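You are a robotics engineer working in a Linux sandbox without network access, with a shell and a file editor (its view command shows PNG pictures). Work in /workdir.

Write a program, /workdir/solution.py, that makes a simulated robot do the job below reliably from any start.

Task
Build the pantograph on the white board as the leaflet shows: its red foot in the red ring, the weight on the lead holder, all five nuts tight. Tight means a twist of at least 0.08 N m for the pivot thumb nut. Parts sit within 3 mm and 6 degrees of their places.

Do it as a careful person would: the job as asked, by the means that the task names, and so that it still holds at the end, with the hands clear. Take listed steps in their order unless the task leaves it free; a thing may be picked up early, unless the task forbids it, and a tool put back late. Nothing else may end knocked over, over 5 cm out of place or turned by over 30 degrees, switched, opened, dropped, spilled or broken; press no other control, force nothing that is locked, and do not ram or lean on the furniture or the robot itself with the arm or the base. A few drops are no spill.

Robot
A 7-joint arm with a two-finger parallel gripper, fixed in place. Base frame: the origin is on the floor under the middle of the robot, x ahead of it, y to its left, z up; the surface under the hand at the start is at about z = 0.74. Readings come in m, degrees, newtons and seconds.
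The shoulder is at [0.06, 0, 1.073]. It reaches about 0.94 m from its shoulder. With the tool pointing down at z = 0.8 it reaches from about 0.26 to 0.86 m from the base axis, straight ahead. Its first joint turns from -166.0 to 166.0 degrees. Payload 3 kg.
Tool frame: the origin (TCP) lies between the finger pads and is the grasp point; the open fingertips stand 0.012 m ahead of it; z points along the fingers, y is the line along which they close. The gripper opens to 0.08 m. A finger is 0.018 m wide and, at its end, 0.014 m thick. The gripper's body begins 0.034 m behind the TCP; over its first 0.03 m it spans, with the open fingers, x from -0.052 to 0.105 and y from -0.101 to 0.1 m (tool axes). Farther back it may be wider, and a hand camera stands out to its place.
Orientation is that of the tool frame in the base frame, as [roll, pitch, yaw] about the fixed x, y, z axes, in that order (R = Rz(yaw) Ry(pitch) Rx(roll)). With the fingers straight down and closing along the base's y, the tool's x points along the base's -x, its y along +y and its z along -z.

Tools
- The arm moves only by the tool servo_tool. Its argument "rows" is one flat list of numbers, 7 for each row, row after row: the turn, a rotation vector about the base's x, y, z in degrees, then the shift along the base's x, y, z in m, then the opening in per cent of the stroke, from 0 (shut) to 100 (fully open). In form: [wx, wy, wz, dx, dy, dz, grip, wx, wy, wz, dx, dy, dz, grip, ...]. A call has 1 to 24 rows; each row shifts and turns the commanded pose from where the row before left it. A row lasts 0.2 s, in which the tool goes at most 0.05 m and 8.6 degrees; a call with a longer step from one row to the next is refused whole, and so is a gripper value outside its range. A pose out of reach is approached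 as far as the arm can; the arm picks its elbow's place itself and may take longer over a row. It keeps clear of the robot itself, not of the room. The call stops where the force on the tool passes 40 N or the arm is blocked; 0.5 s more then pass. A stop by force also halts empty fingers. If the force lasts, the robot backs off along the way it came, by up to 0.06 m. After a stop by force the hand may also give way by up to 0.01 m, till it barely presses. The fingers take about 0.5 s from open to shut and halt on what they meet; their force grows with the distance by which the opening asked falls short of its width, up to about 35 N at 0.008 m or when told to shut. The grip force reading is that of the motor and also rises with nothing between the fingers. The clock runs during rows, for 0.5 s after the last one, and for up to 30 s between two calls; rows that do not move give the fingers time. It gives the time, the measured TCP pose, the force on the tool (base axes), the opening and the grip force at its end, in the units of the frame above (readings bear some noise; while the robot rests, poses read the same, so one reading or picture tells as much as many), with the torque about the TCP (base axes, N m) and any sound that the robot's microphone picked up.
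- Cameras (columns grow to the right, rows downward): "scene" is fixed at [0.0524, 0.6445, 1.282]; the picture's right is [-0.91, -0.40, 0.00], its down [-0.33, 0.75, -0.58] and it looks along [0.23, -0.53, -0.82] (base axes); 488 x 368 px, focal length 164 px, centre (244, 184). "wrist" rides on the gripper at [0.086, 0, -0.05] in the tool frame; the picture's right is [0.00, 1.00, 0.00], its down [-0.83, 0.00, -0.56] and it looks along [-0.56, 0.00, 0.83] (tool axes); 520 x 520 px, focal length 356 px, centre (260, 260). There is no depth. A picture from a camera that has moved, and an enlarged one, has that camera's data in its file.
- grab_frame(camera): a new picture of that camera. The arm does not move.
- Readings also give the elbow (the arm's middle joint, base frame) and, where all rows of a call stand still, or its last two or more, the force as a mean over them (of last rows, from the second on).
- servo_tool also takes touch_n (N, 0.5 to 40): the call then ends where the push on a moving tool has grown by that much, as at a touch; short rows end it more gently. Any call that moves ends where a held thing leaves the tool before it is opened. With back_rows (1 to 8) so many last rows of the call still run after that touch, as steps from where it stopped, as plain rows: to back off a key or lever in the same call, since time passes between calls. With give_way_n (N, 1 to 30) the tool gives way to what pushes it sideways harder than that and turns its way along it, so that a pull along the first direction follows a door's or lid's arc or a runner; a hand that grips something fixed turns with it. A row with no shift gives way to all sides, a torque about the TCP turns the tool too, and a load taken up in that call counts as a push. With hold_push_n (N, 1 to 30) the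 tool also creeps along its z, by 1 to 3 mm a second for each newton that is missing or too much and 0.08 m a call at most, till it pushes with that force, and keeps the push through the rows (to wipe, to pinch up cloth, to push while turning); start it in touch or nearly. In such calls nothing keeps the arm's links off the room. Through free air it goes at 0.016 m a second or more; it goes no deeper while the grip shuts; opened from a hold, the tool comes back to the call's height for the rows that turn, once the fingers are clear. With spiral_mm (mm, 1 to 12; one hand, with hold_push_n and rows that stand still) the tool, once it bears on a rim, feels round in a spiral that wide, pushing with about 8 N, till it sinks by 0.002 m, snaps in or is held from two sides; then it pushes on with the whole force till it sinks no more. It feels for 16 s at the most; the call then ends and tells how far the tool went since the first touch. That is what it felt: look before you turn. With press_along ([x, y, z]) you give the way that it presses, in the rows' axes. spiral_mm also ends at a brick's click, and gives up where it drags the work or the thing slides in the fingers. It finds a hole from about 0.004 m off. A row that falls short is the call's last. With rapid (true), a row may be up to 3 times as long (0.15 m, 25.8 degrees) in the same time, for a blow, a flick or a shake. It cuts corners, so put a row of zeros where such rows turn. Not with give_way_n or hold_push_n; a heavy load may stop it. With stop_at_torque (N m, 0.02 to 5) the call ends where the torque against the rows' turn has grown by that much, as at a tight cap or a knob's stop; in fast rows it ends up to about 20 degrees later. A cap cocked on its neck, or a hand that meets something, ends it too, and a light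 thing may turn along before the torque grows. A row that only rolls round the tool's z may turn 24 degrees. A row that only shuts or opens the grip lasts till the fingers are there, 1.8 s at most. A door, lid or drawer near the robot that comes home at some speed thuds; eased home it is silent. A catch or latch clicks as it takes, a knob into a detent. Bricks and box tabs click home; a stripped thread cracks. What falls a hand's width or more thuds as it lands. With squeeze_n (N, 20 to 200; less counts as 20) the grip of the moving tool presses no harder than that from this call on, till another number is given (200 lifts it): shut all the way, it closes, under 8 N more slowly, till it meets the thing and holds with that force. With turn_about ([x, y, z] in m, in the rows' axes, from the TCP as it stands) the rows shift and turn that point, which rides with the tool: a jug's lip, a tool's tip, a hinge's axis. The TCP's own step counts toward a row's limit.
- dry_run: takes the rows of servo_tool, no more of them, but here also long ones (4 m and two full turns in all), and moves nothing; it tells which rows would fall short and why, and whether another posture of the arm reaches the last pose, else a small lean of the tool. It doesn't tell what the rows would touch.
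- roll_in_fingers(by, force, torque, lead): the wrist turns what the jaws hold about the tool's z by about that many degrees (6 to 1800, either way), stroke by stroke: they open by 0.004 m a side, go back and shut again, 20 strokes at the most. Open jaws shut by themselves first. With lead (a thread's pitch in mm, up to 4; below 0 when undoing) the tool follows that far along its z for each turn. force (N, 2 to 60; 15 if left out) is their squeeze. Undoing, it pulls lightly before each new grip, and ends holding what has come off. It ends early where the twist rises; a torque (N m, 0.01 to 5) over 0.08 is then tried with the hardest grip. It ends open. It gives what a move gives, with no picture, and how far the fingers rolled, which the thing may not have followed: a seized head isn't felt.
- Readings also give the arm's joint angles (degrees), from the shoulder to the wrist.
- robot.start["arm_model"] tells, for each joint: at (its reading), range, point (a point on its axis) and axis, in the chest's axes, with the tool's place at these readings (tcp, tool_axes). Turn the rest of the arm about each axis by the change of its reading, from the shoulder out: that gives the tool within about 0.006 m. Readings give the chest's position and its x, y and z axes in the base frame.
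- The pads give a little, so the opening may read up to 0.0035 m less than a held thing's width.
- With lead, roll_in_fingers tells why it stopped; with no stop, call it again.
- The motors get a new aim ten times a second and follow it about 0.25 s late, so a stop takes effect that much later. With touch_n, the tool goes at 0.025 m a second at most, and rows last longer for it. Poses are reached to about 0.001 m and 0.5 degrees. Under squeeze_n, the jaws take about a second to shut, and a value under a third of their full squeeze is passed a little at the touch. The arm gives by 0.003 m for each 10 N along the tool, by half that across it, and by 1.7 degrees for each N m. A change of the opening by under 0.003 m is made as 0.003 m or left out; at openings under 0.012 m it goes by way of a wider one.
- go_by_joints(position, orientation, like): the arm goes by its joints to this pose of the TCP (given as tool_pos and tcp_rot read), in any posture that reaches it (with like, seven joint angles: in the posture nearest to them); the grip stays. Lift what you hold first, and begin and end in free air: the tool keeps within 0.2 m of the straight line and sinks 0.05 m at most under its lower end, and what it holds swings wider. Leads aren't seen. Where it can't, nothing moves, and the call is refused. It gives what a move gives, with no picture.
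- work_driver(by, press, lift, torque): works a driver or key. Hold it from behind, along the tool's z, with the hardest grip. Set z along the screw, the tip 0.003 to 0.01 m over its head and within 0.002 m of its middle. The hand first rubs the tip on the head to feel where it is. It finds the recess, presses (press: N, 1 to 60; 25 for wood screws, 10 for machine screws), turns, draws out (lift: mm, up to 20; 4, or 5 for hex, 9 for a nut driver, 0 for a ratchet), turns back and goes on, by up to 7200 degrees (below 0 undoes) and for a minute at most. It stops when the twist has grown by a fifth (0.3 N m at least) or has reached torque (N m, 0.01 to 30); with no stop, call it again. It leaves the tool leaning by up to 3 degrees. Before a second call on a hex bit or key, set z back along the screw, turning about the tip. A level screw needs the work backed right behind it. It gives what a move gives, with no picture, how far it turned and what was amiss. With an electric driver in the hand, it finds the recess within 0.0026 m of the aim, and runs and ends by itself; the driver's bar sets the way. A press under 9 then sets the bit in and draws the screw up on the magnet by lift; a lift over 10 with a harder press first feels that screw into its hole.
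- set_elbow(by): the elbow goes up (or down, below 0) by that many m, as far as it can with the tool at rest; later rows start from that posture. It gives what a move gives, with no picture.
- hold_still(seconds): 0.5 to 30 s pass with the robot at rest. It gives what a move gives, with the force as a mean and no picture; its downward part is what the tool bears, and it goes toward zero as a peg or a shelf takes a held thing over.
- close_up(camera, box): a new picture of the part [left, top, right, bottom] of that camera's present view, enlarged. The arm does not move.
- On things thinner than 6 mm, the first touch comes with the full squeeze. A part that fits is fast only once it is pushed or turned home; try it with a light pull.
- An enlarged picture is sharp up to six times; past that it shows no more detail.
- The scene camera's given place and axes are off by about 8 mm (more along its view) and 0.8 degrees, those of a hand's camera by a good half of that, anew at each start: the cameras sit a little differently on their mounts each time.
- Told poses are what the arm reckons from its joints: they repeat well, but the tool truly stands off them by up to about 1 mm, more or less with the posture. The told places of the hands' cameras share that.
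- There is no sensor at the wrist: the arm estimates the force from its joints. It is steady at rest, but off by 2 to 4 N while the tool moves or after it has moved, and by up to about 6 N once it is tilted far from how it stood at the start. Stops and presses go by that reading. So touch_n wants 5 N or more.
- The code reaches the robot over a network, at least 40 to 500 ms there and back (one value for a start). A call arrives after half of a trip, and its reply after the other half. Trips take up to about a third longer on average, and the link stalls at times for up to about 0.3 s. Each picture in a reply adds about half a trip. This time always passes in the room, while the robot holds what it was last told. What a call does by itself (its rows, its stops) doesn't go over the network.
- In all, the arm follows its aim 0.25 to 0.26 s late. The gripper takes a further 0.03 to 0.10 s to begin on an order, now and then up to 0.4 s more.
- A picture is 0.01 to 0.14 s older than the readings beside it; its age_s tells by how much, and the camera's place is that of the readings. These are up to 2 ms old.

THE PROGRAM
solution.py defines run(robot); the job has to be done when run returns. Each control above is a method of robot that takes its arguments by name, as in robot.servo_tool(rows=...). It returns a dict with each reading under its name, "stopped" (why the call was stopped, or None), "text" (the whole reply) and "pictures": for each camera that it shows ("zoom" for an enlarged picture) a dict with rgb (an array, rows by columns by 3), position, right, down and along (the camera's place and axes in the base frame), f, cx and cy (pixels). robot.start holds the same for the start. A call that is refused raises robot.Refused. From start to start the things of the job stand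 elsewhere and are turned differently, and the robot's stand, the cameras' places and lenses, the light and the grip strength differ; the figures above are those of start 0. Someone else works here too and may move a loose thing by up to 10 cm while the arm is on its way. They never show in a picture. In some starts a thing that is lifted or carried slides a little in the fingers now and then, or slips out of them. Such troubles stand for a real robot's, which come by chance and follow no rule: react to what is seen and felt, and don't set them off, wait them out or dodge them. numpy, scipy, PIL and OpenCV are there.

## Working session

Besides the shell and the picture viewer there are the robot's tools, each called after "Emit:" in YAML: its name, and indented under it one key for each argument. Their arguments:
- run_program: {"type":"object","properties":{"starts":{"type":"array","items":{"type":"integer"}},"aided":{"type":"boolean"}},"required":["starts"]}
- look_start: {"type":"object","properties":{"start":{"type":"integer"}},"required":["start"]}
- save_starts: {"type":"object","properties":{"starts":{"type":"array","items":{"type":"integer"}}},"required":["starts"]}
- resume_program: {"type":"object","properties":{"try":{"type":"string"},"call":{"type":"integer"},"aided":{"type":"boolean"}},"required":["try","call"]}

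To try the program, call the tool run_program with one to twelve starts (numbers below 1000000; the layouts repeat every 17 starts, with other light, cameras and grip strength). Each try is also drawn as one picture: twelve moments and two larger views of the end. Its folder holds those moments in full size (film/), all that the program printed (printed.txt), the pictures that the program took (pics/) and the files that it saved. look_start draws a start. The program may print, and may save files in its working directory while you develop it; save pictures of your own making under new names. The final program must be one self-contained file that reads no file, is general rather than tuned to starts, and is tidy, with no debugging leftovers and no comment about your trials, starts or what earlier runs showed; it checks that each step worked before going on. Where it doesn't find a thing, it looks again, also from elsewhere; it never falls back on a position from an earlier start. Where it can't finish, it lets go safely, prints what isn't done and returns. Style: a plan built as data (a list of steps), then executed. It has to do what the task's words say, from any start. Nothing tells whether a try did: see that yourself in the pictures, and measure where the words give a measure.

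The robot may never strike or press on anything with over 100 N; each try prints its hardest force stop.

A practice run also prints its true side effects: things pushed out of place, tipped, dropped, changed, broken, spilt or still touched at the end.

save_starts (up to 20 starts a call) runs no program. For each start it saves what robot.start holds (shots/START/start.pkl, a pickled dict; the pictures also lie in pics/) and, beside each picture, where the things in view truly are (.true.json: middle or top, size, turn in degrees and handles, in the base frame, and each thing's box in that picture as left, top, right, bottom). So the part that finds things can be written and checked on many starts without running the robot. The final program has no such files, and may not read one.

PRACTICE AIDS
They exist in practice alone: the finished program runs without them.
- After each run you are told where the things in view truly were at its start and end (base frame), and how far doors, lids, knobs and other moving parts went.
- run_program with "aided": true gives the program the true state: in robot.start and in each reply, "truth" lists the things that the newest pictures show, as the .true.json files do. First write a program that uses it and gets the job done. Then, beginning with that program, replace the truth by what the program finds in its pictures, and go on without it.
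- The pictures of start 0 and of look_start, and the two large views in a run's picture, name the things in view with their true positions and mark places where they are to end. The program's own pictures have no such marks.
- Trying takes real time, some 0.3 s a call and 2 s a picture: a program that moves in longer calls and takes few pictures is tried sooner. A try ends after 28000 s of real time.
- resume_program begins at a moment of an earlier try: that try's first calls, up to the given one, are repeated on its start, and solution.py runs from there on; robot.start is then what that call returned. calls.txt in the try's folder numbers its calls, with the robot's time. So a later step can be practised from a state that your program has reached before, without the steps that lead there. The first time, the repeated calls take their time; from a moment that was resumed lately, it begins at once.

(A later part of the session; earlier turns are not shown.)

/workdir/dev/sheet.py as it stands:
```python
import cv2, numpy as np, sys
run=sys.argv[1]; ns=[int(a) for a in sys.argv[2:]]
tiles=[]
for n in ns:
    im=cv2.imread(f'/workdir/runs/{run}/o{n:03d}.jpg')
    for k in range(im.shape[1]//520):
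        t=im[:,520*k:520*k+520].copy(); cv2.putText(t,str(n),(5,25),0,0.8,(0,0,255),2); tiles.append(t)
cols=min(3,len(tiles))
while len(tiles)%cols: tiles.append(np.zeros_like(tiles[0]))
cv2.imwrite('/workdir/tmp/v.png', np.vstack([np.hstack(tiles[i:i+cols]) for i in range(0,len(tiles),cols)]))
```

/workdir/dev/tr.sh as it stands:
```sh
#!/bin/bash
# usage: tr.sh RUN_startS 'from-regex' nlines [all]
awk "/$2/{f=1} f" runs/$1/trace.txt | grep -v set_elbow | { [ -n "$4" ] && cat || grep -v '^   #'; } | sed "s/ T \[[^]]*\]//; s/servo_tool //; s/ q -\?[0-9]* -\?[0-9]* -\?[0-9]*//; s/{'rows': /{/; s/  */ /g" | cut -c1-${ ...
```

Emit:
run_program:
  starts: [83,84,87,88,89,90,91,92,93,94]
  aided: true

```text
start 83: the program ran to its end; ended at 2138 s after 1100 calls; force stops 0; side effects: none; picture: runs/033_start83/film.png
truly, at the start (base frame, m): long pale bar middle [0.351, 0.519, 0.765], turned 46.0 degrees; short pale bar middle [0.084, 0.52, 0.756], turned 51.0 degrees; nylon washer middle [0.127, 0.488, 0.759], turned -45.0 degrees; nylon washer middle [0.17, 0.53, 0.759], turned -45.0 degrees; nylon washer middle [0.212, 0.573, 0.759], turned -45.0 degrees; nylon washer middle [0.254, 0.615, 0.759], turned -45.0 degrees; long dark bar middle [0.651, 0.114, 0.769], turned 45.0 degrees; short dark bar middle [0.654, 0.025, 0.764], turned 45.0 degrees; ring weight middle [0.728, 0.101, 0.755], turned -93.0 degrees; pivot thumb nut middle [0.703, -0.014, 0.755], turned -83.0 degrees; pivot thumb nut middle [0.815, 0.164, 0.755], turned 147.0 degrees; pivot thumb nut middle [0.831, 0.103, 0.755], turned -45.0 degrees; white drawing board middle [0.474, 0.29, 0.764], turned -45.0 degrees; pantograph kit board middle [0.474, 0.29, 0.76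], turned -45.0 degrees
truly, at the end (base frame, m): long pale bar middle [0.431, 0.356, 0.775], turned 5.0 degrees; short pale bar middle [0.48, 0.241, 0.775], turned 5.0 degrees; long dark bar middle [0.54, 0.245, 0.777], turned -95.0 degrees; short dark bar middle [0.426, 0.296, 0.781], turned 85.0 degrees; lead holder middle [0.53, 0.127, 0.799], turned -61.0 degrees; ring weight middle [0.53, 0.127, 0.823], turned -109.0 degrees; pivot thumb nut middle [0.54, 0.246, 0.791], turned 165.0 degrees; pivot thumb nut middle [0.421, 0.236, 0.791], turned 152.0 degrees; pivot thumb nut middle [0.311, 0.346, 0.78], turned 79.0 degrees; pivot thumb nut middle [0.551, 0.365, 0.791], turned 54.0 degrees; pivot thumb nut middle [0.431, 0.356, 0.791], turned -125.0 degrees; white drawing board middle [0.474, 0.289, 0.764], turned -45.0 degrees; pantograph kit board middle [0.474, 0.29, 0.76], turned -45.0 degrees; pantograph leaflet middle [0.707, 0.477, 0.873], turned -46.0 degrees
washer on the right stud: the washer is not in the fingers
washer on the red stud: the washer is not in the fingers
short dark bar on the left and red studs: the short dark bar did not go onto the stud with its washer

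start 84: the program ran to its end; ended at 1664 s after 876 calls; force stops 0; side effects: none; picture: runs/033_start84/film.png
truly, at the start (base frame, m): long pale bar middle [0.297, 0.467, 0.765], turned 45.0 degrees; short pale bar middle [0.066, 0.477, 0.76], turned -30.0 degrees; long dark bar middle [0.651, 0.114, 0.769], turned 45.0 degrees; short dark bar middle [0.654, 0.025, 0.764], turned 45.0 degrees; ring weight middle [0.819, 0.168, 0.755], turned -61.0 degrees; pivot thumb nut middle [0.532, -0.016, 0.751], turned 130.0 degrees; pivot thumb nut middle [0.704, -0.025, 0.755], turned -45.0 degrees; pivot thumb nut middle [0.728, 0.042, 0.755], turned -17.0 degrees; pivot thumb nut middle [0.733, 0.111, 0.755], turned -63.0 degrees; pivot thumb nut middle [0.861, 0.115, 0.755], turned 124.0 degrees; white drawing board middle [0.474, 0.29, 0.764], turned -45.0 degrees; pantograph kit board middle [0.474, 0.29, 0.76], turned -45.0 degrees
truly, at the end (base frame, m): long pale bar middle [0.432, 0.356, 0.775], turned 5.0 degrees; short pale bar middle [0.481, 0.242, 0.775], turned 5.0 degrees; long dark bar middle [0.541, 0.246, 0.777], turned -95.0 degrees; short dark bar middle [0.427, 0.297, 0.781], turned 85.0 degrees; lead holder middle [0.53, 0.128, 0.799], turned -61.0 degrees; ring weight middle [0.53, 0.129, 0.823], turned -54.0 degrees; pivot thumb nut middle [0.421, 0.237, 0.791], turned -131.0 degrees; pivot thumb nut middle [0.551, 0.366, 0.791], turned -140.0 degrees; pivot thumb nut middle [0.312, 0.346, 0.78], turned -83.0 degrees; pivot thumb nut middle [0.541, 0.247, 0.791], turned 159.0 degrees; pivot thumb nut middle [0.432, 0.356, 0.791], turned -3.0 degrees; white drawing board middle [0.475, 0.29, 0.764], turned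 -45.0 degrees; pantograph kit board middle [0.474, 0.29, 0.76], turned -45.0 degrees; pantograph leaflet middle [0.687, 0.505, 0.873], turned -43.0 degrees

start 87: the program ran to its end; ended at 1931 s after 1008 calls; force stops 1, the hardest at 40 N; side effects: none; picture: runs/033_start87/film.png
truly, at the start (base frame, m): long pale bar middle [0.262, 0.573, 0.765], turned 45.0 degrees; short pale bar middle [0.216, 0.585, 0.765], turned 43.0 degrees; nylon washer middle [0.092, 0.594, 0.759], turned -45.0 degrees; nylon washer middle [0.134, 0.636, 0.759], turned -45.0 degrees; nylon washer middle [0.177, 0.679, 0.759], turned -45.0 degrees; nylon washer middle [0.219, 0.721, 0.759], turned -45.0 degrees; long dark bar middle [0.616, 0.22, 0.769], turned 45.0 degrees; short dark bar middle [0.619, 0.131, 0.764], turned 45.0 degrees; lead holder middle [0.293, 0.697, 0.789], turned -45.0 degrees; ring weight middle [0.696, 0.146, 0.755], turned -160.0 degrees; pivot thumb nut middle [0.651, 0.096, 0.755], turned -81.0 degrees; pivot thumb nut middle [0.53, 0.035, 0.746], turned -38.0 degrees; pivot thumb nut middle [0.583, 0.029, 0.755], turned 43.0 degrees; pivot thumb nut middle [0.783, 0.185, 0.755], turned 137.0 degrees
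truly, at the end (base frame, m): long pale bar middle [0.395, 0.462, 0.775], turned 5.0 degrees; short pale bar middle [0.445, 0.347, 0.775], turned 4.0 degrees; long dark bar middle [0.505, 0.351, 0.777], turned -95.0 degrees; short dark bar middle [0.39, 0.402, 0.781], turned 85.0 degrees; lead holder middle [0.496, 0.232, 0.799], turned -45.0 degrees; ring weight middle [0.496, 0.233, 0.823], turned -127.0 degrees; pivot thumb nut middle [0.385, 0.342, 0.791], turned -160.0 degrees; pivot thumb nut middle [0.515, 0.472, 0.791], turned -103.0 degrees; pivot thumb nut middle [0.505, 0.352, 0.791], turned -118.0 degrees; pivot thumb nut middle [0.276, 0.452, 0.78], turned 54.0 degrees; pivot thumb nut middle [0.395, 0.462, 0.791], turned 26.0 degrees; white drawing board middle [0.439, 0.396, 0.764], turned -45.0 degrees; pantograph kit board middle [0.439, 0.396, 0.76], turned -45.0 degrees; pantograph leaflet middle [0.573, 0.695, 0.873], turned -51.0 degrees
forced pin restage long pale bar
forced pin restage short pale bar
washer on the left stud: the washer has slid in the fingers
forced pin restage long dark bar
long dark bar on the top and right studs: the hand has no room to take the long dark bar

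start 88: the program ran to its end; ended at 1550 s after 1093 calls; force stops 0; side effects: none; picture: runs/033_start88/film.png
truly, at the start (base frame, m): long pale bar middle [0.291, 0.501, 0.765], turned -138.0 degrees; short pale bar middle [0.172, 0.513, 0.765], turned 39.0 degrees; nylon washer middle [0.127, 0.559, 0.759], turned -45.0 degrees; nylon washer middle [0.17, 0.601, 0.759], turned -45.0 degrees; nylon washer middle [0.212, 0.643, 0.759], turned -45.0 degrees; nylon washer middle [0.255, 0.686, 0.759], turned -45.0 degrees; long dark bar middle [0.626, 0.166, 0.769], turned -141.0 degrees; short dark bar middle [0.654, 0.095, 0.764], turned 45.0 degrees; lead holder middle [0.329, 0.661, 0.789], turned -45.0 degrees; ring weight middle [0.767, 0.209, 0.755], turned -45.0 degrees; pivot thumb nut middle [0.744, 0.117, 0.755], turned 19.0 degrees; pivot thumb nut middle [0.618, -0.026, 0.751], turned 19.0 degrees; pivot thumb nut middle [0.728, 0.17, 0.755], turned -30.0 degrees; white drawing board middle [0.474, 0.361, 0.764], turned -45.0 degrees; pantograph kit board middle [0.474, 0.361, 0.76], turned -45.0 degrees
truly, at the end (base frame, m): long pale bar middle [0.431, 0.426, 0.775], turned 5.0 degrees; short pale bar middle [0.481, 0.312, 0.775], turned 4.0 degrees; long dark bar middle [0.54, 0.316, 0.777], turned -95.0 degrees; short dark bar middle [0.426, 0.367, 0.781], turned 85.0 degrees; lead holder middle [0.53, 0.198, 0.799], turned -45.0 degrees; ring weight middle [0.531, 0.199, 0.823], turned 1.0 degrees; pivot thumb nut middle [0.54, 0.317, 0.791], turned -112.0 degrees; pivot thumb nut middle [0.551, 0.436, 0.791], turned 94.0 degrees; pivot thumb nut middle [0.311, 0.417, 0.78], turned 121.0 degrees; pivot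 thumb nut middle [0.421, 0.307, 0.791], turned -117.0 degrees; pivot thumb nut middle [0.431, 0.426, 0.791], turned -148.0 degrees; white drawing board middle [0.474, 0.36, 0.764], turned -45.0 degrees; pantograph kit board middle [0.474, 0.361, 0.76], turned -45.0 degrees; pantograph leaflet middle [0.669, 0.615, 0.873], turned -48.0 degrees
short pale bar with its red foot in the ring: the short pale bar is no longer where it was
long dark bar on the top and right studs: the long dark bar did not go onto the stud with its washer
nut tight on the right stud: the nut has slid in the fingers
nut tight on the right stud: the nut is not seen on its stud

start 89: the program ran to its end; ended at 1138 s after 814 calls; force stops 0; side effects: none; picture: runs/033_start89/film.png
truly, at the start (base frame, m): long pale bar middle [0.191, 0.502, 0.765], turned 45.0 degrees; short pale bar middle [0.081, 0.476, 0.765], turned -154.0 degrees; nylon washer middle [0.021, 0.523, 0.759], turned -45.0 degrees; nylon washer middle [0.064, 0.566, 0.759], turned -45.0 degrees; nylon washer middle [0.106, 0.608, 0.759], turned -45.0 degrees; nylon washer middle [0.148, 0.651, 0.759], turned -45.0 degrees; long dark bar middle [0.545, 0.149, 0.769], turned 45.0 degrees; short dark bar middle [0.548, 0.06, 0.764], turned 45.0 degrees; ring weight middle [0.606, 0.043, 0.755], turned 103.0 degrees; pivot thumb nut middle [0.555, -0.032, 0.755], turned -45.0 degrees; pivot thumb nut middle [0.726, 0.172, 0.755], turned 14.0 degrees; pivot thumb nut middle [0.658, 0.101, 0.755], turned -56.0 degrees; pivot thumb nut middle [0.485, -0.042, 0.748], turned 147.0 degrees; pivot thumb nut middle [0.635, 0.137, 0.755], turned 139.0 degrees; white drawing board middle [0.368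, 0.325, 0.764], turned -45.0 degrees; pantograph kit board middle [0.368, 0.325, 0.76], turned -45.0 degrees
truly, at the end (base frame, m): long pale bar middle [0.325, 0.391, 0.775], turned 5.0 degrees; short pale bar middle [0.374, 0.276, 0.775], turned 5.0 degrees; long dark bar middle [0.434, 0.281, 0.777], turned -95.0 degrees; short dark bar middle [0.32, 0.332, 0.781], turned 85.0 degrees; lead holder middle [0.424, 0.162, 0.799], turned -45.0 degrees; ring weight middle [0.424, 0.161, 0.823], turned 88.0 degrees; pivot thumb nut middle [0.315, 0.271, 0.791], turned -149.0 degrees; pivot thumb nut middle [0.325, 0.391, 0.791], turned -67.0 degrees; pivot thumb nut middle [0.205, 0.382, 0.78], turned -167.0 degrees; pivot thumb nut middle [0.434, 0.281, 0.791], turned 73.0 degrees; pivot thumb nut middle [0.445, 0.401, 0.791], turned 32.0 degrees; white drawing board middle [0.368, 0.325, 0.764], turned -45.0 degrees; pantograph kit board middle [0.368, 0.325, 0.76], turned -45.0 degrees; pantograph leaflet middle [0.596, 0.55, 0.873], turned -42.0 degrees
nut tight on the right stud: the nut is not in the fingers

start 90: the program ran to its end; ended at 1398 s after 999 calls; force stops 0; side effects: none; picture: runs/033_start90/film.png
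truly, at the start (base frame, m): long pale bar middle [0.226, 0.608, 0.765], turned 45.0 degrees; short pale bar middle [0.138, 0.612, 0.765], turned 45.0 degrees; long dark bar middle [0.58, 0.255, 0.769], turned 45.0 degrees; short dark bar middle [0.583, 0.166, 0.764], turned 45.0 degrees; ring weight middle [0.769, 0.255, 0.755], turned -159.0 degrees; pivot thumb nut middle [0.532, 0.05, 0.746], turned -136.0 degrees; pivot thumb nut middle [0.633, 0.139, 0.755], turned -178.0 degrees; pivot thumb nut middle [0.696, 0.171, 0.755], turned -71.0 degrees; pivot thumb nut middle [0.713, 0.218, 0.755], turned -127.0 degrees; pivot thumb nut middle [0.731, 0.321, 0.755], turned 95.0 degrees; white drawing board middle [0.403, 0.431, 0.764], turned -45.0 degrees; pantograph kit board middle [0.403, 0.431, 0.76], turned -45.0 degrees
truly, at the end (base frame, m): long pale bar middle [0.361, 0.497, 0.775], turned 5.0 degrees; short pale bar middle [0.41, 0.383, 0.775], turned 5.0 degrees; long dark bar middle [0.469, 0.387, 0.777], turned -95.0 degrees; short dark bar middle [0.355, 0.437, 0.781], turned 84.0 degrees; lead holder middle [0.459, 0.268, 0.799], turned -30.0 degrees; ring weight middle [0.459, 0.269, 0.823], turned -113.0 degrees; pivot thumb nut middle [0.469, 0.388, 0.791], turned 130.0 degrees; pivot thumb nut middle [0.48, 0.507, 0.791], turned 57.0 degrees; pivot thumb nut middle [0.241, 0.487, 0.78], turned -151.0 degrees; pivot thumb nut middle [0.361, 0.497, 0.791], turned 121.0 degrees; pivot thumb nut middle [0.35, 0.378, 0.791], turned 0.0 degrees; white drawing board middle [0.403, 0.431, 0.764], turned -45.0 degrees; pantograph kit board middle [0.403, 0.431, 0.76], turned -45.0 degrees; pantograph leaflet middle [0.552, 0.724, 0.873], turned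 -47.0 degrees
long dark bar on the top and right studs: the long dark bar is not seen in the fingers

start 91: the program ran to its end; ended at 1791 s after 1022 calls; force stops 0; side effects: none; picture: runs/033_start91/film.png
truly, at the start (base frame, m): long pale bar middle [0.332, 0.502, 0.765], turned 45.0 degrees; short pale bar middle [0.221, 0.666, 0.76], turned 67.0 degrees; nylon washer middle [0.163, 0.523, 0.759], turned -45.0 degrees; nylon washer middle [0.205, 0.566, 0.759], turned -45.0 degrees; nylon washer middle [0.29, 0.651, 0.759], turned -45.0 degrees; long dark bar middle [0.704, 0.163, 0.769], turned -128.0 degrees; short dark bar middle [0.689, 0.06, 0.764], turned 45.0 degrees; lead holder middle [0.364, 0.626, 0.789], turned -45.0 degrees; ring weight middle [0.837, 0.208, 0.755], turned 80.0 degrees; pivot thumb nut middle [0.775, 0.117, 0.755], turned 81.0 degrees; pivot thumb nut middle [0.688, -0.023, 0.755], turned -107.0 degrees; pivot thumb nut middle [0.756, 0.064, 0.755], turned -33.0 degrees; pivot thumb nut middle [0.886, 0.168, 0.755], turned 59.0 degrees; pivot thumb nut middle [0.571, -0.008, 0.746], turned -28.0 degrees; white drawing board middle [0.509, 0.325, 0.764], turned -45.0 degrees; pantograph kit board middle [0.509, 0.325, 0.76], turned -45.0 degrees
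truly, at the end (base frame, m): long pale bar middle [0.467, 0.392, 0.775], turned 5.0 degrees; short pale bar middle [0.516, 0.277, 0.775], turned 5.0 degrees; long dark bar middle [0.576, 0.281, 0.777], turned -95.0 degrees; short dark bar middle [0.462, 0.332, 0.781], turned 85.0 degrees; lead holder middle [0.566, 0.163, 0.799], turned -60.0 degrees; ring weight middle [0.566, 0.163, 0.823], turned 81.0 degrees; pivot thumb nut middle [0.587, 0.402, 0.791], turned -26.0 degrees; pivot thumb nut middle [0.457, 0.272, 0.791], turned -14.0 degrees; pivot thumb nut middle [0.347, 0.382, 0.78], turned -89.0 degrees; pivot thumb nut middle [0.467, 0.392, 0.791], turned -13.0 degrees; pivot thumb nut middle [0.576, 0.282, 0.791], turned -89.0 degrees; white drawing board middle [0.51, 0.325, 0.764], turned -45.0 degrees; pantograph kit board middle [0.51, 0.325, 0.76], turned -45.0 degrees; pantograph leaflet middle [0.748, 0.529, 0.873], turned -43.0 degrees
long dark bar on the top and right studs: the long dark bar did not go onto the stud with its washer
nut tight on the red stud: the nut is not in the fingers

start 92: the program ran to its end; ended at 1526 s after 1089 calls; force stops 0; side effects: none; picture: runs/033_start92/film.png
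truly, at the start (base frame, m): long pale bar middle [0.33, 0.656, 0.765], turned 43.0 degrees; short pale bar middle [0.209, 0.612, 0.765], turned 45.0 degrees; nylon washer middle [0.127, 0.629, 0.759], turned -45.0 degrees; nylon washer middle [0.17, 0.672, 0.759], turned -45.0 degrees; nylon washer middle [0.212, 0.714, 0.759], turned -45.0 degrees; nylon washer middle [0.255, 0.757, 0.759], turned -45.0 degrees; long dark bar middle [0.651, 0.255, 0.769], turned 45.0 degrees; short dark bar middle [0.654, 0.166, 0.764], turned 45.0 degrees; lead holder middle [0.329, 0.732, 0.789], turned -45.0 degrees; pivot thumb nut middle [0.668, 0.121, 0.755], turned -137.0 degrees; pivot thumb nut middle [0.587, 0.075, 0.75], turned -167.0 degrees; pivot thumb nut middle [0.713, 0.261, 0.755], turned -61.0 degrees; pivot thumb nut middle [0.757, 0.209, 0.755], turned 79.0 degrees
truly, at the end (base frame, m): long pale bar middle [0.432, 0.498, 0.775], turned 5.0 degrees; short pale bar middle [0.482, 0.383, 0.775], turned 5.0 degrees; long dark bar middle [0.542, 0.388, 0.777], turned -95.0 degrees; short dark bar middle [0.427, 0.438, 0.781], turned 85.0 degrees; lead holder middle [0.532, 0.269, 0.799], turned -45.0 degrees; ring weight middle [0.533, 0.269, 0.823], turned -97.0 degrees; pivot thumb nut middle [0.312, 0.487, 0.78], turned -177.0 degrees; pivot thumb nut middle [0.422, 0.377, 0.791], turned 111.0 degrees; pivot thumb nut middle [0.542, 0.388, 0.791], turned 175.0 degrees; pivot thumb nut middle [0.432, 0.498, 0.791], turned -28.0 degrees; pivot thumb nut middle [0.552, 0.508, 0.791], turned -12.0 degrees; white drawing board middle [0.475, 0.431, 0.764], turned -45.0 degrees; pantograph kit board middle [0.475, 0.431, 0.76], turned -45.0 degrees; pantograph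 leaflet middle [0.697, 0.693, 0.873], turned -51.0 degrees

start 93: the program ran to its end; ended at 1456 s after 916 calls; force stops 0; side effects: none; picture: runs/033_start93/film.png
truly, at the start (base frame, m): long pale bar middle [0.282, 0.52, 0.765], turned -130.0 degrees; short pale bar middle [0.244, 0.576, 0.765], turned 45.0 degrees; nylon washer middle [0.163, 0.594, 0.759], turned -45.0 degrees; nylon washer middle [0.205, 0.636, 0.759], turned -45.0 degrees; long dark bar middle [0.687, 0.22, 0.769], turned 45.0 degrees; short dark bar middle [0.689, 0.131, 0.764], turned 45.0 degrees; ring weight middle [0.774, 0.238, 0.755], turned -27.0 degrees; pivot thumb nut middle [0.678, 0.022, 0.755], turned -41.0 degrees; pivot thumb nut middle [0.739, 0.081, 0.755], turned -45.0 degrees; pivot thumb nut middle [0.577, 0.085, 0.751], turned -42.0 degrees; pivot thumb nut middle [0.799, 0.127, 0.755], turned -174.0 degrees
truly, at the end (base frame, m): long pale bar middle [0.468, 0.463, 0.775], turned 5.0 degrees; short pale bar middle [0.518, 0.347, 0.775], turned 5.0 degrees; long dark bar middle [0.577, 0.352, 0.777], turned -95.0 degrees; short dark bar middle [0.463, 0.402, 0.781], turned 85.0 degrees; lead holder middle [0.567, 0.234, 0.799], turned -60.0 degrees; ring weight middle [0.568, 0.234, 0.823], turned -72.0 degrees; pivot thumb nut middle [0.458, 0.342, 0.791], turned -129.0 degrees; pivot thumb nut middle [0.348, 0.453, 0.78], turned -127.0 degrees; pivot thumb nut middle [0.578, 0.352, 0.791], turned -40.0 degrees; pivot thumb nut middle [0.468, 0.463, 0.791], turned 164.0 degrees; pivot thumb nut middle [0.588, 0.473, 0.791], turned 89.0 degrees; white drawing board middle [0.511, 0.396, 0.764], turned -45.0 degrees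; pantograph kit board middle [0.51, 0.396, 0.76], turned -45.0 degrees; pantograph leaflet middle [0.679, 0.683, 0.873], turned -41.0 degrees
long pale bar on the post: the long pale bar did not go onto the post

start 94: the program ran to its end; ended at 1485 s after 1058 calls; force stops 0; side effects: none; picture: runs/033_start94/film.png
truly, at the start (base frame, m): long pale bar middle [0.227, 0.46, 0.765], turned -130.0 degrees; short pale bar middle [0.173, 0.506, 0.765], turned 45.0 degrees; nylon washer middle [0.134, 0.566, 0.759], turned -45.0 degrees; nylon washer middle [0.177, 0.608, 0.759], turned -45.0 degrees; nylon washer middle [0.219, 0.651, 0.759], turned -45.0 degrees; long dark bar middle [0.616, 0.149, 0.769], turned 45.0 degrees; short dark bar middle [0.619, 0.06, 0.764], turned 45.0 degrees; lead holder middle [0.293, 0.626, 0.789], turned -45.0 degrees; ring weight middle [0.699, 0.13, 0.755], turned -174.0 degrees; pivot thumb nut middle [0.819, 0.151, 0.755], turned 78.0 degrees; pivot thumb nut middle [0.629, 0.006, 0.755], turned 23.0 degrees; pivot thumb nut middle [0.782, 0.207, 0.755], turned -33.0 degrees; white drawing board middle [0.438, 0.325, 0.764], turned -45.0 degrees; pantograph kit board middle [0.438, 0.325, 0.76], turned -45.0 degrees
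truly, at the end (base frame, m): long pale bar middle [0.397, 0.391, 0.775], turned 5.0 degrees; short pale bar middle [0.446, 0.276, 0.775], turned 4.0 degrees; long dark bar middle [0.506, 0.28, 0.777], turned -95.0 degrees; short dark bar middle [0.392, 0.331, 0.781], turned 85.0 degrees; lead holder middle [0.495, 0.162, 0.799], turned -45.0 degrees; ring weight middle [0.496, 0.162, 0.823], turned -173.0 degrees; pivot thumb nut middle [0.517, 0.401, 0.791], turned -27.0 degrees; pivot thumb nut middle [0.277, 0.382, 0.78], turned 2.0 degrees; pivot thumb nut middle [0.506, 0.281, 0.791], turned -93.0 degrees; pivot thumb nut middle [0.387, 0.272, 0.791], turned -127.0 degrees; pivot thumb nut middle [0.397, 0.391, 0.791], turned -135.0 degrees; white drawing board middle [0.44, 0.325, 0.764], turned -45.0 degrees; pantograph kit board middle [0.439, 0.325, 0.76], turned -45.0 degrees; pantograph leaflet middle [0.681, 0.57, 0.873], turned -37.0 degrees
long dark bar on the top and right studs: the studs do not stand as far apart as the holes
```

```bash
cd /workdir; for s in 83 84 87 88 89 90 91 92 93 94; do echo "== $s"; grep -E '^(calibrated|outline)' runs/033_start$s/trace.txt | sed 's/np.float64//g' | head -7 | cut -c1-130 | tail -4; done; grep -n -i -E 'force on the tool|blocked|passed' runs/033_start87/trace.txt | cut -c1-260 | head
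```

```text
== 83
calibrated [(0.99)] [0.28]
calibrated [(0.99), (1.0), (1.0), (1.0), (1.0), (1.0), (1.0)] [0.2, 0.16, 0.46, 0.2, 0.39, 0.19, 0.25]
calibrated [(0.99), (1.0), (1.0), (1.0), (1.0), (1.0), (1.0)] [0.23, 0.14, 0.46, 0.15, 0.41, 0.27, 0.24]
calibrated [(0.99), (1.0), (1.0), (1.0), (1.0), (1.0), (1.0)] [0.22, 0.17, 0.6, 0.13, 0.39, 0.25, 0.21]
== 84
calibrated [(1.0)] [0.17]
calibrated [(1.0), (1.0), (1.0), (1.0), (1.0), (1.0), (1.0)] [0.16, 0.17, 0.21, 0.47, 0.28, 0.18, 0.2]
calibrated [(1.0), (1.0), (1.0), (1.0), (1.0), (1.0), (1.0)] [0.14, 0.19, 0.19, 0.5, 0.32, 0.18, 0.22]
calibrated [(1.0), (1.0), (1.0), (1.0), (1.0), (1.0), (1.0)] [0.11, 0.21, 0.21, 0.54, 0.4, 0.18, 0.14]
== 87
calibrated [(0.9)] [0.04]
outline 0.95
calibrated [(1.0)] [0.1]
calibrated [(1.0), (1.0), (1.0), (1.0), (1.0), (1.0), (1.0)] [0.17, 0.26, 0.16, 0.7, 0.31, 0.2, 0.27]
== 88
calibrated [(1.0)] [0.34]
outline 0.88
calibrated [(0.87)] [0.8]
calibrated [(1.0), (1.0), (1.0), (1.0), (1.0), (1.0), (1.0)] [0.25, 0.26, 0.15, 0.19, 0.59, 0.32, 0.24]
== 89
calibrated [(0.78)] [0.82]
calibrated [(1.0), (1.0), (1.0), (1.0), (1.0), (1.0), (1.0)] [0.17, 0.25, 0.23, 0.21, 0.47, 0.19, 0.26]
calibrated [(1.0), (1.0), (1.0), (1.0), (1.0), (1.0), (1.0)] [0.21, 0.23, 0.21, 0.26, 0.48, 0.24, 0.27]
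calibrated [(1.0), (1.0), (1.0), (1.0), (1.0), (1.0), (1.0)] [0.2, 0.23, 0.21, 0.3, 0.51, 0.23, 0.28]
== 90
calibrated [(0.86)] [0.75]
calibrated [(1.0), (1.0), (1.0), (1.0), (1.0), (1.0), (1.0)] [0.19, 0.3, 0.26, 0.46, 0.17, 0.18, 0.22]
calibrated [(1.0), (1.0), (1.0), (1.0), (1.0), (1.0), (1.0)] [0.21, 0.36, 0.49, 0.36, 0.2, 0.26, 0.22]
calibrated [(1.0), (1.0), (1.0), (1.0), (1.0), (1.0), (1.0)] [0.14, 0.25, 0.34, 1.15, 0.33, 0.32, 0.24]
== 91
calibrated [(1.0)] [0.19]
calibrated [(1.0), (1.0), (1.0), (1.0), (1.0), (1.0), (1.0)] [0.25, 0.19, 0.32, 0.2, 0.3, 0.17, 0.22]
calibrated [(1.0), (1.0), (1.0), (1.0), (1.0), (1.0), (1.0)] [0.23, 0.21, 0.3, 0.21, 0.3, 0.17, 0.24]
calibrated [(1.0), (1.0), (1.0), (1.0), (1.0), (1.0), (1.0)] [0.21, 0.23, 0.33, 0.23, 0.28, 0.17, 0.25]
== 92
calibrated [(1.0)] [0.08]
outline 0.95
calibrated [(1.0)] [0.28]
calibrated [(1.0), (1.0), (1.0), (1.0), (1.0), (1.0), (1.0)] [0.18, 0.26, 0.2, 0.09, 0.3, 0.14, 0.23]
== 93
calibrated [(1.0)] [0.34]
outline 0.87
calibrated [(0.84)] [0.77]
calibrated [(1.0), (1.0), (1.0), (1.0), (1.0), (1.0), (1.0)] [0.21, 0.2, 0.41, 0.26, 0.27, 0.18, 0.26]
== 94
calibrated [(0.78)] [0.82]
calibrated [(1.0), (1.0), (1.0), (1.0), (1.0), (1.0), (1.0)] [0.3, 0.4, 0.06, 0.29, 0.37, 0.25, 0.23]
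calibrated [(1.0), (1.0), (1.0), (1.0), (1.0), (1.0), (1.0)] [0.15, 0.44, 0.07, 0.21, 0.48, 0.25, 0.28]
calibrated [(1.0), (1.0), (1.0), (1.0), (1.0), (1.0), (1.0)] [0.1, 0.57, 0.19, 0.35, 0.4, 0.29, 0.42]
20:   # 24 51.7 servo_tool {'rows': 20, 'touch_n': 6} [ 0.9 14.7 12.2] h-268.9 l0.2 F [0.2, 1.1, 1.6] T [-0.06, -0.1, 0.02] w 0.0304 0.1 q 41 4 4 stopped in row 13: the force on the tool changed by as much as was asked; the commanded pose now lies on the row's
128:   # 135 267.5 servo_tool {'rows': 3, 'touch_n': 6} [ 27.9 -42.7  15.5] h-130.5 l0.6 F [0.2, 0.9, 1.6] T [0.04, -0.02, -0.03] w 0.0212 33.2 q 29 12 -128 stopped in row 3: the force on the tool changed by as much as was asked; the commanded pose now lies on
147:   # 154 300.4 servo_tool {'rows': 1, 'squeeze_n': 200} [-384.4  -44.1    7.2] h-210.2 l0.1 F [-2.3, 0.9, 0.7] T [-0.02, -0.29, -0.21] w 0.0172 32.8 q 73 10 -13 stops so far: 1, the hardest at 40 N | stopped in row 1: the force on the tool passed its limit
384:   # 384 695.5 servo_tool {'rows': 3, 'touch_n': 6} [-154.3  -74.1   31.7] h-120.1 l0.0 F [-0.5, -1.6, 2.1] T [0.26, -0.03, -0.03] w 0.022 33.1 q 55 8 -123 stops so far: 1, the hardest at 40 N | stopped in row 3: the force on the tool changed by as much as
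551:   # 520 976.7 servo_tool {'rows': 3, 'touch_n': 6} [-76.3  17.4  44.1] h-135.2 l0.0 F [0.0, 0.5, 2.7] T [-0.03, -0.1, -0.03] w 0.0216 32.9 q 43 10 -119 stops so far: 1, the hardest at 40 N | stopped in row 3: the force on the tool changed by as much as wa
670:   # 618 1183.3 servo_tool {'rows': 3, 'touch_n': 6} [  4.6 106.1  44.5] h-134.8 l0.1 F [-0.3, 0.8, 2.5] T [0.09, -0.18, -0.05] w 0.0216 33.0 q 33 13 -126 stops so far: 1, the hardest at 40 N | stopped in row 3: the force on the tool changed by as much as 
770:   # 700 1347.2 servo_tool {'rows': 3, 'touch_n': 6} [81.2 14.7 44. ] h-150.1 l0.0 F [0.5, 0.1, 1.6] T [0.2, 0.02, 0.04] w 0.0216 32.9 q 50 -11 -135 stops so far: 1, the hardest at 40 N | stopped in row 3: the force on the tool changed by as much as was as
905:   # 810 1573.6 servo_tool {'rows': 3, 'touch_n': 6} [  1.2 -74.9  44.2] h-135.0 l0.2 F [-0.5, -0.4, 2.9] T [0.08, -0.25, 0.04] w 0.0228 33.3 q 42 4 -130 stops so far: 1, the hardest at 40 N | stopped in row 3: the force on the tool changed by as much as w
1130:   # 995 1915.4 servo_tool {'rows': 9, 'touch_n': 6} [156.6 -74.9  72.5] h-239.9 l0.2 F [-0.1, 0.2, 2.4] T [0.05, 0.0, -0.1] w 0.0252 33.3 q 7 19 -37 stops so far: 1, the hardest at 40 N | stopped in row 9: the force on the tool changed by as much as was 
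```

```bash
cd /workdir; grep -n -E 'STEP|TROUBLE|RESTAGE|inspect (long|short)' runs/033_start87/trace.txt | cut -c1-170 | head -50
```

```text
36:STEP long pale bar on the post
40:001 inspect long pale bar fit 0.70 at [-250.7 -120.4   -1.2] yaw 89.94 tilt 0.2 ERR [-1.3 -1.8 -0. ] yaw 0.01 tilt 0
41:RESTAGE long pale bar 6 0 [0. 0. 0.]
61:003 inspect long pale bar fit 0.78 at [-120.4   15.3    7.9] yaw -0.09 tilt 0.1 ERR [-0.7 -0.8 -0.5] yaw -0.02 tilt 0
88:STEP short pale bar with its red foot in the ring
92:010 inspect short pale bar fit 0.65 at [-292.5  -82.1   -1.7] yaw 88.11 tilt 0.7 ERR [-0.1  0.3  0.5] yaw 0.18 tilt 0
93:RESTAGE short pale bar 6 1 [0. 0. 0.]
109:012 inspect short pale bar fit 0.63 at [-315.4  -51.7   -1.6] yaw 59.82 tilt 0.1 ERR [ 0.2 -0.6 -0. ] yaw -0.11 tilt 0
136:STEP washer on the left stud
157:TROUBLE the washer has slid in the fingers
158:STEP washer on the left stud
196:STEP washer on the top stud
225:STEP washer on the right stud
256:STEP washer on the red stud
284:STEP long dark bar on the top and right studs
288:050 inspect long dark bar fit 0.73 at [ 249.8 -119.7   10. ] yaw 89.95 tilt 0.5 ERR [-0.7 -0.2  0.2] yaw 0.02 tilt 0
289:TROUBLE the hand has no room to take the long dark bar
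290:STEP long dark bar on the top and right studs
294:051 inspect long dark bar fit 0.75 at [ 249.9 -119.6   10.3] yaw 89.96 tilt 0.5 ERR [-0.7 -0.1  0.2] yaw 0.03 tilt 0
328:STEP short dark bar on the left and red studs
332:060 inspect short dark bar fit 0.85 at [ 315.1 -119.3    1.7] yaw 89.92 tilt 1.2 ERR [-0.4  0.1  0.4] yaw -0.01 tilt 0
362:STEP nut tight on the post
527:STEP nut tight on the left stud
645:STEP nut tight on the top stud
746:STEP nut tight on the right stud
882:STEP nut tight on the red stud
1004:STEP bars straight on their outline
1074:STEP lead holder in the sleeve
1104:STEP weight on the lead holder
1135:STEP everything in its place
```

```bash
cd /workdir; sed -n 136,160p runs/033_start87/trace.txt | sed 's/servo_tool //' | cut -c1-330; python3 dev/sheet.py 033_start87 019 020 021 022
```

```text
STEP washer on the left stud
   # 143 278.5 {'rows': 1} [ 13.2 -55.4 112.9] h-137.9 l29.9 F [-0.4, -0.2, 1.1] T [0.18, -0.04, -0.07] w 0.08 0.1 q 54 -9 -65 
   # 144 282.4 {'rows': 14} [-387.3  -81.    92.1] h-96.3 l30.1 F [-0.1, 0.0, 1.0] T [0.26, -0.15, 0.01] w 0.08 0.1 q 76 11 -73 
   # 146 287.6 {'rows': 16} [-387.5  -44.8   70.5] h-186.7 l0.2 F [-0.7, -0.4, 0.7] T [0.02, -0.26, -0.15] w 0.08 0.1 q 68 16 -36 
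019 inspect washer fit 0.93 at [-384.2  -44.3   -2. ] yaw 0.00 tilt 0.0 ERR [0.2 0.1 0.1] tilt 0
   # 148 291.9 {'rows': 1} [-387.6  -44.8   70.4] h-186.4 l0.1 F [-0.6, -0.6, 0.8] T [0.03, -0.24, -0.15] w 0.0324 0.1 q 68 16 -36 
   # 149 293.5 {'rows': 3} [-427.1  -18.2   77.9] h-210.1 l0.1 F [-0.1, 0.3, 0.9] T [0.16, -0.3, -0.2] w 0.0324 0.0 q 75 12 -14 
020 before grasp washer fit 0.98 at [-384.4  -44.4   -2.1] yaw 0.00 tilt 0.0 d [-0.19 -0.11 -0.1 ] [-0.  0.  0.] ERR [-0.  -0.  -0.1] tilt 0
   # 151 296.0 {'rows': 3} [-384.7  -44.    32.7] h-209.7 l0.2 F [0.4, 0.3, 1.2] T [-0.15, -0.11, -0.2] w 0.0324 0.0 q 73 11 -14 
   # 152 297.2 {'rows': 1} [-384.3  -43.9   21.1] h-209.8 l0.0 F [0.1, 0.7, 0.9] T [-0.03, -0.15, -0.02] w 0.0324 0.0 q 73 11 -14 
   # 153 299.2 {'rows': 5, 'touch_n': 8} [-384.1  -44.3    6.7] h-210.3 l0.0 F [0.6, 1.3, 1.1] T [-0.07, -0.18, -0.11] w 0.0324 0.0 q 73 10 -13 
   # 154 300.4 {'rows': 1, 'squeeze_n': 200} [-384.4  -44.1    7.2] h-210.2 l0.1 F [-2.3, 0.9, 0.7] T [-0.02, -0.29, -0.21] w 0.0172 32.8 q 73 10 -13 stops so far: 1, the hardest at 40 N | stopped in row 1: the force on the tool passed its limit at 40 N (the readings are from after the stop); the commanded pose is now the measur
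   # 155 302.0 {'rows': 3} [-383.8  -43.5   25.6] h-210.3 l0.0 F [-0.7, 0.8, 0.3] T [0.06, -0.26, -0.23] w 0.0172 32.5 q 72 11 -14 stops so far: 1, the hardest at 40 N
021 in hand washer fit 0.91 at [-382.9  -42.6   17.8] yaw 149.33 tilt 8.5 d [0.48 0.15 1.08] [-7.7   3.32  0.05] ERR [ 0.6 -0.5  0.8] tilt 9
   # 157 304.3 {'rows': 1} [-382.4  -43.1   45.3] h-210.5 l0.2 F [-0.7, -0.5, 1.7] T [0.06, -0.16, -0.18] w 0.0172 33.0 q 72 12 -14 stops so far: 1, the hardest at 40 N
   # 158 307.8 {'rows': 11} [-116.8   -8.4   91.9] h-135.0 l8.4 F [0.3, 0.9, 0.9] T [0.08, -0.14, 0.08] w 0.0172 32.7 q 32 27 -108 stops so far: 1, the hardest at 40 N
   # 160 310.0 {'rows': 2} [-79.9  23.4  66.6] h-135.0 l8.2 F [1.2, -0.5, 0.5] T [0.28, 0.12, 0.02] w 0.0172 33.1 q 32 23 -112 stops so far: 1, the hardest at 40 N
022 seat stud fit 0.75 at [-77.5  16.7   0.4] yaw -0.00 tilt 0.1 d [0.07 0.12 0.39] [-0.04  0.06 -0.  ]
   # 162 312.1 {'rows': 1} [-77.   18.4  60.9] h-135.0 l8.1 F [1.1, 0.8, 1.7] T [0.13, 0.19, 0.02] w 0.0172 32.9 q 32 23 -112 stops so far: 1, the hardest at 40 N
   # 163 313.3 {'rows': 1} [-77.5  18.   50.8] h-134.5 l8.2 F [0.3, 2.0, 1.6] T [0.05, 0.04, -0.05] w 0.0172 32.6 q 32 22 -112 stops so far: 1, the hardest at 40 N
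023 in hand washer fit 0.88 at [-77.4  17.3  42.5] yaw -134.72 tilt 0.5 d [-0.15 -0.06  0.03] [-0.26  0.09  0.  ] ERR [ 0.  -0.1  0.6] tilt 1
TROUBLE the washer has slid in the fingers
STEP washer on the left stud
   # 165 316.4 {'rows': 6} [-77.7  18.2 109.4] h-134.6 l8.2 F [0.8, 0.4, 0.5] T [0.22, -0.09, -0.24] w 0.0172 32.9 q 30 26 -114 stops so far: 1, the hardest at 40 N
   # 166 319.3 {'rows': 9} [-303.9  -25.    31.5] h-179.9 l3.6 F [0.1, 0.8, 0.0] T [0.07, -0.11, 0.01] w 0.0172 32.6 q 57 18 -50 stops so far: 1, the hardest at 40 N
```

```bash
cd /workdir; for s in 88 91 94; do echo "== $s"; W=175 dev/tr.sh 033_start$s 'STEP long dark' 60 | awk '/STEP short dark/{exit} {print}' | grep -v -E 'review|before grasp|calibrated|stock' | head -24; done
```

```text
== 88
STEP long dark bar on the top and right studs
041 inspect long dark bar fit 0.81 at [258. 90.9 11. ] yaw -96.14 tilt 0.7 ERR [ 0.3 -0.1 1.4] yaw -0.31 tilt 0
043 in hand long dark bar fit 0.88 at [258.1 90.6 30.8] yaw -96.38 tilt 0.6 d [ 1.01 -0.1 1.27] [ 0.1 0.16 -0.07] ERR [ 0.5 -1. 1.5] yaw -0.54 tilt 0
044 seat stud with its washer fit 0.56 at [ -1.1 109.2 0.4] yaw 0.00 tilt 0.0 d [-1.12 0.97 0.44] [-0.02 -0.01 0. ]
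045 seat stud with its washer fit 0.66 at [77.4 17.5 0.5] yaw 0.00 tilt 0.1 d [-0.17 0.9 0.49] [-0.01 -0.06 0. ]
046 in hand long dark bar fit 0.91 at [ -0.5 108.9 42.5] yaw -49.48 tilt 0.4 d [ 0.09 -0.02 0.1 ] [-0.03 -0.11 -0.05] ERR [ 1.1 -0.6 2.2] yaw -0.65 tilt 0
hover miss [ 0.35 0.03 15.4 ] [ 0.22 -0.32 -0.13]
lowered 0.3
047 in hand long dark bar fit 0.79 at [ -0.7 109.4 20.1] yaw -49.51 tilt 1.9 d [ 0.03 -0.03 0.3 ] [ 1.68 -0.07 -0. ] ERR [ 1.6 -0.9 1.8] yaw -0.67 tilt 1
048 in hand long dark bar fit 0.92 at [ -1.6 109.3 43.2] yaw -49.47 tilt 1.8 d [-0.04 0.04 -0.08] [-0.07 0. 0.01] ERR [ 1.4 -0.3 1.9] yaw 0.36 tilt 1
TROUBLE the long dark bar did not go onto the stud with its washer
STEP long dark bar on the top and right studs
049 seat stud with its washer fit 0.56 at [ -1.4 109.9 0.1] yaw -0.00 tilt 0.0 d [-1.44 1.66 0.14] [ 0.01 -0. 0. ]
050 seat stud with its washer fit 0.69 at [77.1 18.1 0.2] yaw 0.00 tilt 0.1 d [-0.44 1.49 0.17] [-0.02 -0.05 -0. ]
051 in hand long dark bar fit 0.92 at [ -1.6 110.2 43.4] yaw -49.64 tilt 0.3 d [ 0.01 -0. -0.03] [-0.06 0.03 -0.02] ERR [ 1.9 -0.2 2.2] yaw 0.19 tilt 1
hover miss [-0.09 -0.09 15.15] [ 0.11 -0.02 -0.18]
lowered 0.3
052 in hand long dark bar fit 0.80 at [ -1.8 109.5 19.9] yaw -49.57 tilt 0.3 d [0.01 0.04 0.12] [-0.14 -0.17 0.05] ERR [ 1. -0.2 2.6] yaw 0.27 tilt 1
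053 seated long dark bar fit 0.77 at [ -1.8 109.8 20. ] yaw -49.61 tilt 0.1 d [-0.57 -0.64 0.82] [-0.05 0.08 -0.15] ERR [0.9 0.1 2. ] yaw 0.22 tilt 0
== 91
STEP long dark bar on the top and right studs
039 inspect long dark bar fit 0.87 at [236.7 142.9 11.5] yaw -82.59 tilt 0.8 ERR [-1.2 -0.2 0.3] yaw 0.48 tilt 0
041 in hand long dark bar fit 0.91 at [238. 143.5 30.2] yaw -83.00 tilt 0.6 d [-0.12 -0.53 0.46] [ 0.14 -0.21 -0.32] ERR [-0.8 0.2 0.4] yaw 0.07 tilt 0
042 seat stud with its washer fit 0.60 at [ 0.1 109.2 0.5] yaw -0.00 tilt 0.0 d [0.07 0.93 0.48] [-0.01 0. 0. ]
043 seat stud with its washer fit 0.70 at [76.3 18.2 0.2] yaw -0.00 tilt 0.1 d [-1.19 1.6 0.24] [-0.09 0. -0. ]
044 in hand long dark bar fit 0.90 at [ -0.6 110. 42.6] yaw -49.96 tilt 0.1 d [0.09 0.03 0.16] [ 0.11 -0.06 0.01] ERR [-0.9 -0.3 1. ] yaw 0.12 tilt 1
hover miss [-0.45 0.01 14.62] [-0.04 -0.03 0.07]
lowered 10.54
045 in hand long dark bar fit 0.93 at [ -0.8 109.8 55.5] yaw -49.69 tilt 2.6 d [-0.11 0.4 -3.52] [0.47 2.58 0.26] ERR [-0.7 -0. 0.4] yaw 0.39 tilt 3
TROUBLE the long dark bar did not go onto the stud with its washer
STEP long dark bar on the top and right studs
registered [ 0.02 0.24 -0. ]
aside [1.49 2.52]
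registered [ 0.08 0.08 -0. ]
aside [-0.94 2.24]
registered [ 0.01 -0.26 0. ]
aside [-0.63 -0.9 ]
066 find seated long dark bar fit 0.11 at [ -0.4 104.5 23.1] yaw -49.68 tilt 0.1 ERR [-173.4 -10.3 12.2] yaw 33.35 tilt 0
067 inspect long dark bar fit 0.86 at [235.6 142.6 11.8] yaw -82.79 tilt 0.6 ERR [-0.4 -0.1 0.9] yaw 0.24 tilt 0
069 in hand long dark bar fit 0.88 at [236.4 142.1 30. ] yaw -82.73 tilt 0.7 d [ 0.34 -0.14 -0.15] [ 0.09 -0.08 -0.08] ERR [-0.9 -0.6 0.5] yaw 0.30 tilt 0
070 seat stud with its washer fit 0.59 at [ 1.5 107.7 0.4] yaw 0.00 tilt 0.0 d [ 1.5 -0.5 0.35] [-0.03 -0.02 0. ]
071 seat stud with its washer fit 0.65 at [78.5 16.1 0.1] yaw -0.00 tilt 0.0 d [ 1.01 -0.48 0.08] [ 0.02 -0.04 -0. ]
072 in hand long dark bar fit 0.90 at [ 1.1 108.4 43.2] yaw -49.97 tilt 0.3 d [ 0.03 -0.03 -0.17] [0.09 0.08 0. ] ERR [-0.4 -0.6 1. ] yaw 0.06 tilt 1
hover miss [-0.4 -0.1 14.75] [-0.06 -0.14 -0.02]
== 94
STEP long dark bar on the top and right studs
040 inspect long dark bar fit 0.83 at [ 250. -118.8 11.4] yaw 89.95 tilt 0.6 ERR [ 0.1 0.9 -0.1] yaw -0.02 tilt 0
042 in hand long dark bar fit 0.89 at [ 251.3 -120.3 30.1] yaw 90.21 tilt 0.7 d [ 0.11 -0.09 0.91] [ 0.05 -0.11 0.17] ERR [ 0.9 -0.5 0.9] yaw 0.24 tilt 0
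043 seat stud with its washer fit 0.69 at [ -1.7 109.8 0.3] yaw -0.00 tilt 0.1 d [-1.65 1.54 0.32] [-0.01 0.06 -0. ]
044 seat stud with its washer fit 0.70 at [79.2 15.3 0.4] yaw -0.00 tilt 0.0 d [ 1.71 -1.34 0.36] [-0.02 0.02 -0. ]
TROUBLE the studs do not stand as far apart as the holes
STEP long dark bar on the top and right studs
registered [ 0.29 -0.34 -0. ]
aside [ 2.54 -1.69]
registered [ 0.36 -0.02 -0. ]
aside [-1.26 -1.64]
registered [-0. 0.24 -0. ]
aside [-1.28 0.11]
065 find seated long dark bar fit 0.09 at [ -2.4 106. 19.5] yaw -48.76 tilt 0.1 ERR [-175.5 13.2 8.2] yaw 42.32 tilt 0
066 inspect long dark bar fit 0.83 at [ 252. -118.7 10.6] yaw 89.19 tilt 0.6 ERR [ 0.8 0.5 -0.6] yaw 0.27 tilt 0
068 in hand long dark bar fit 0.83 at [ 251.9 -119.4 30.1] yaw 89.18 tilt 0.5 d [-0.66 0.08 1.07] [0.06 0.18 0.07] ERR [ 0.7 -0.2 0.6] yaw 0.26 tilt 0
069 seat stud with its washer fit 0.77 at [ 0.5 107.5 0.3] yaw -0.00 tilt 0.1 d [ 0.54 -0.75 0.28] [-0.03 0.05 0. ]
070 seat stud with its washer fit 0.68 at [76.6 17.1 0.1] yaw -0.00 tilt 0.0 d [-0.94 0.5 0.12] [-0.01 0.02 0. ]
071 in hand long dark bar fit 0.94 at [ 0.2 108.5 42.9] yaw -50.11 tilt 0.1 d [-0.11 -0. 0.13] [-0. -0.12 -0.01] ERR [-0.5 0.1 0.6] yaw -0.03 tilt 0
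hover miss [ 0.35 0.73 15.45] [ 0.1 0. -0.28]
lowered 0.3
072 in hand long dark bar fit 0.94 at [ -0.4 108. 19.6] yaw -49.82 tilt 0.1 d [ 0.58 -0.22 -0.29] [-0.08 -0.06 -0.2 ] ERR [ 0.1 -0.6 0.6] yaw 0.26 tilt 0
073 seated long dark bar fit 0.78 at [ -0.6 107.7 20.1] yaw -49.60 tilt 0.2 d [ 0.06 -0.01 0.66] [-0.02 0.22 0.33] ERR [ 0.3 -0.6 0.4] yaw 0.48 tilt 0
```

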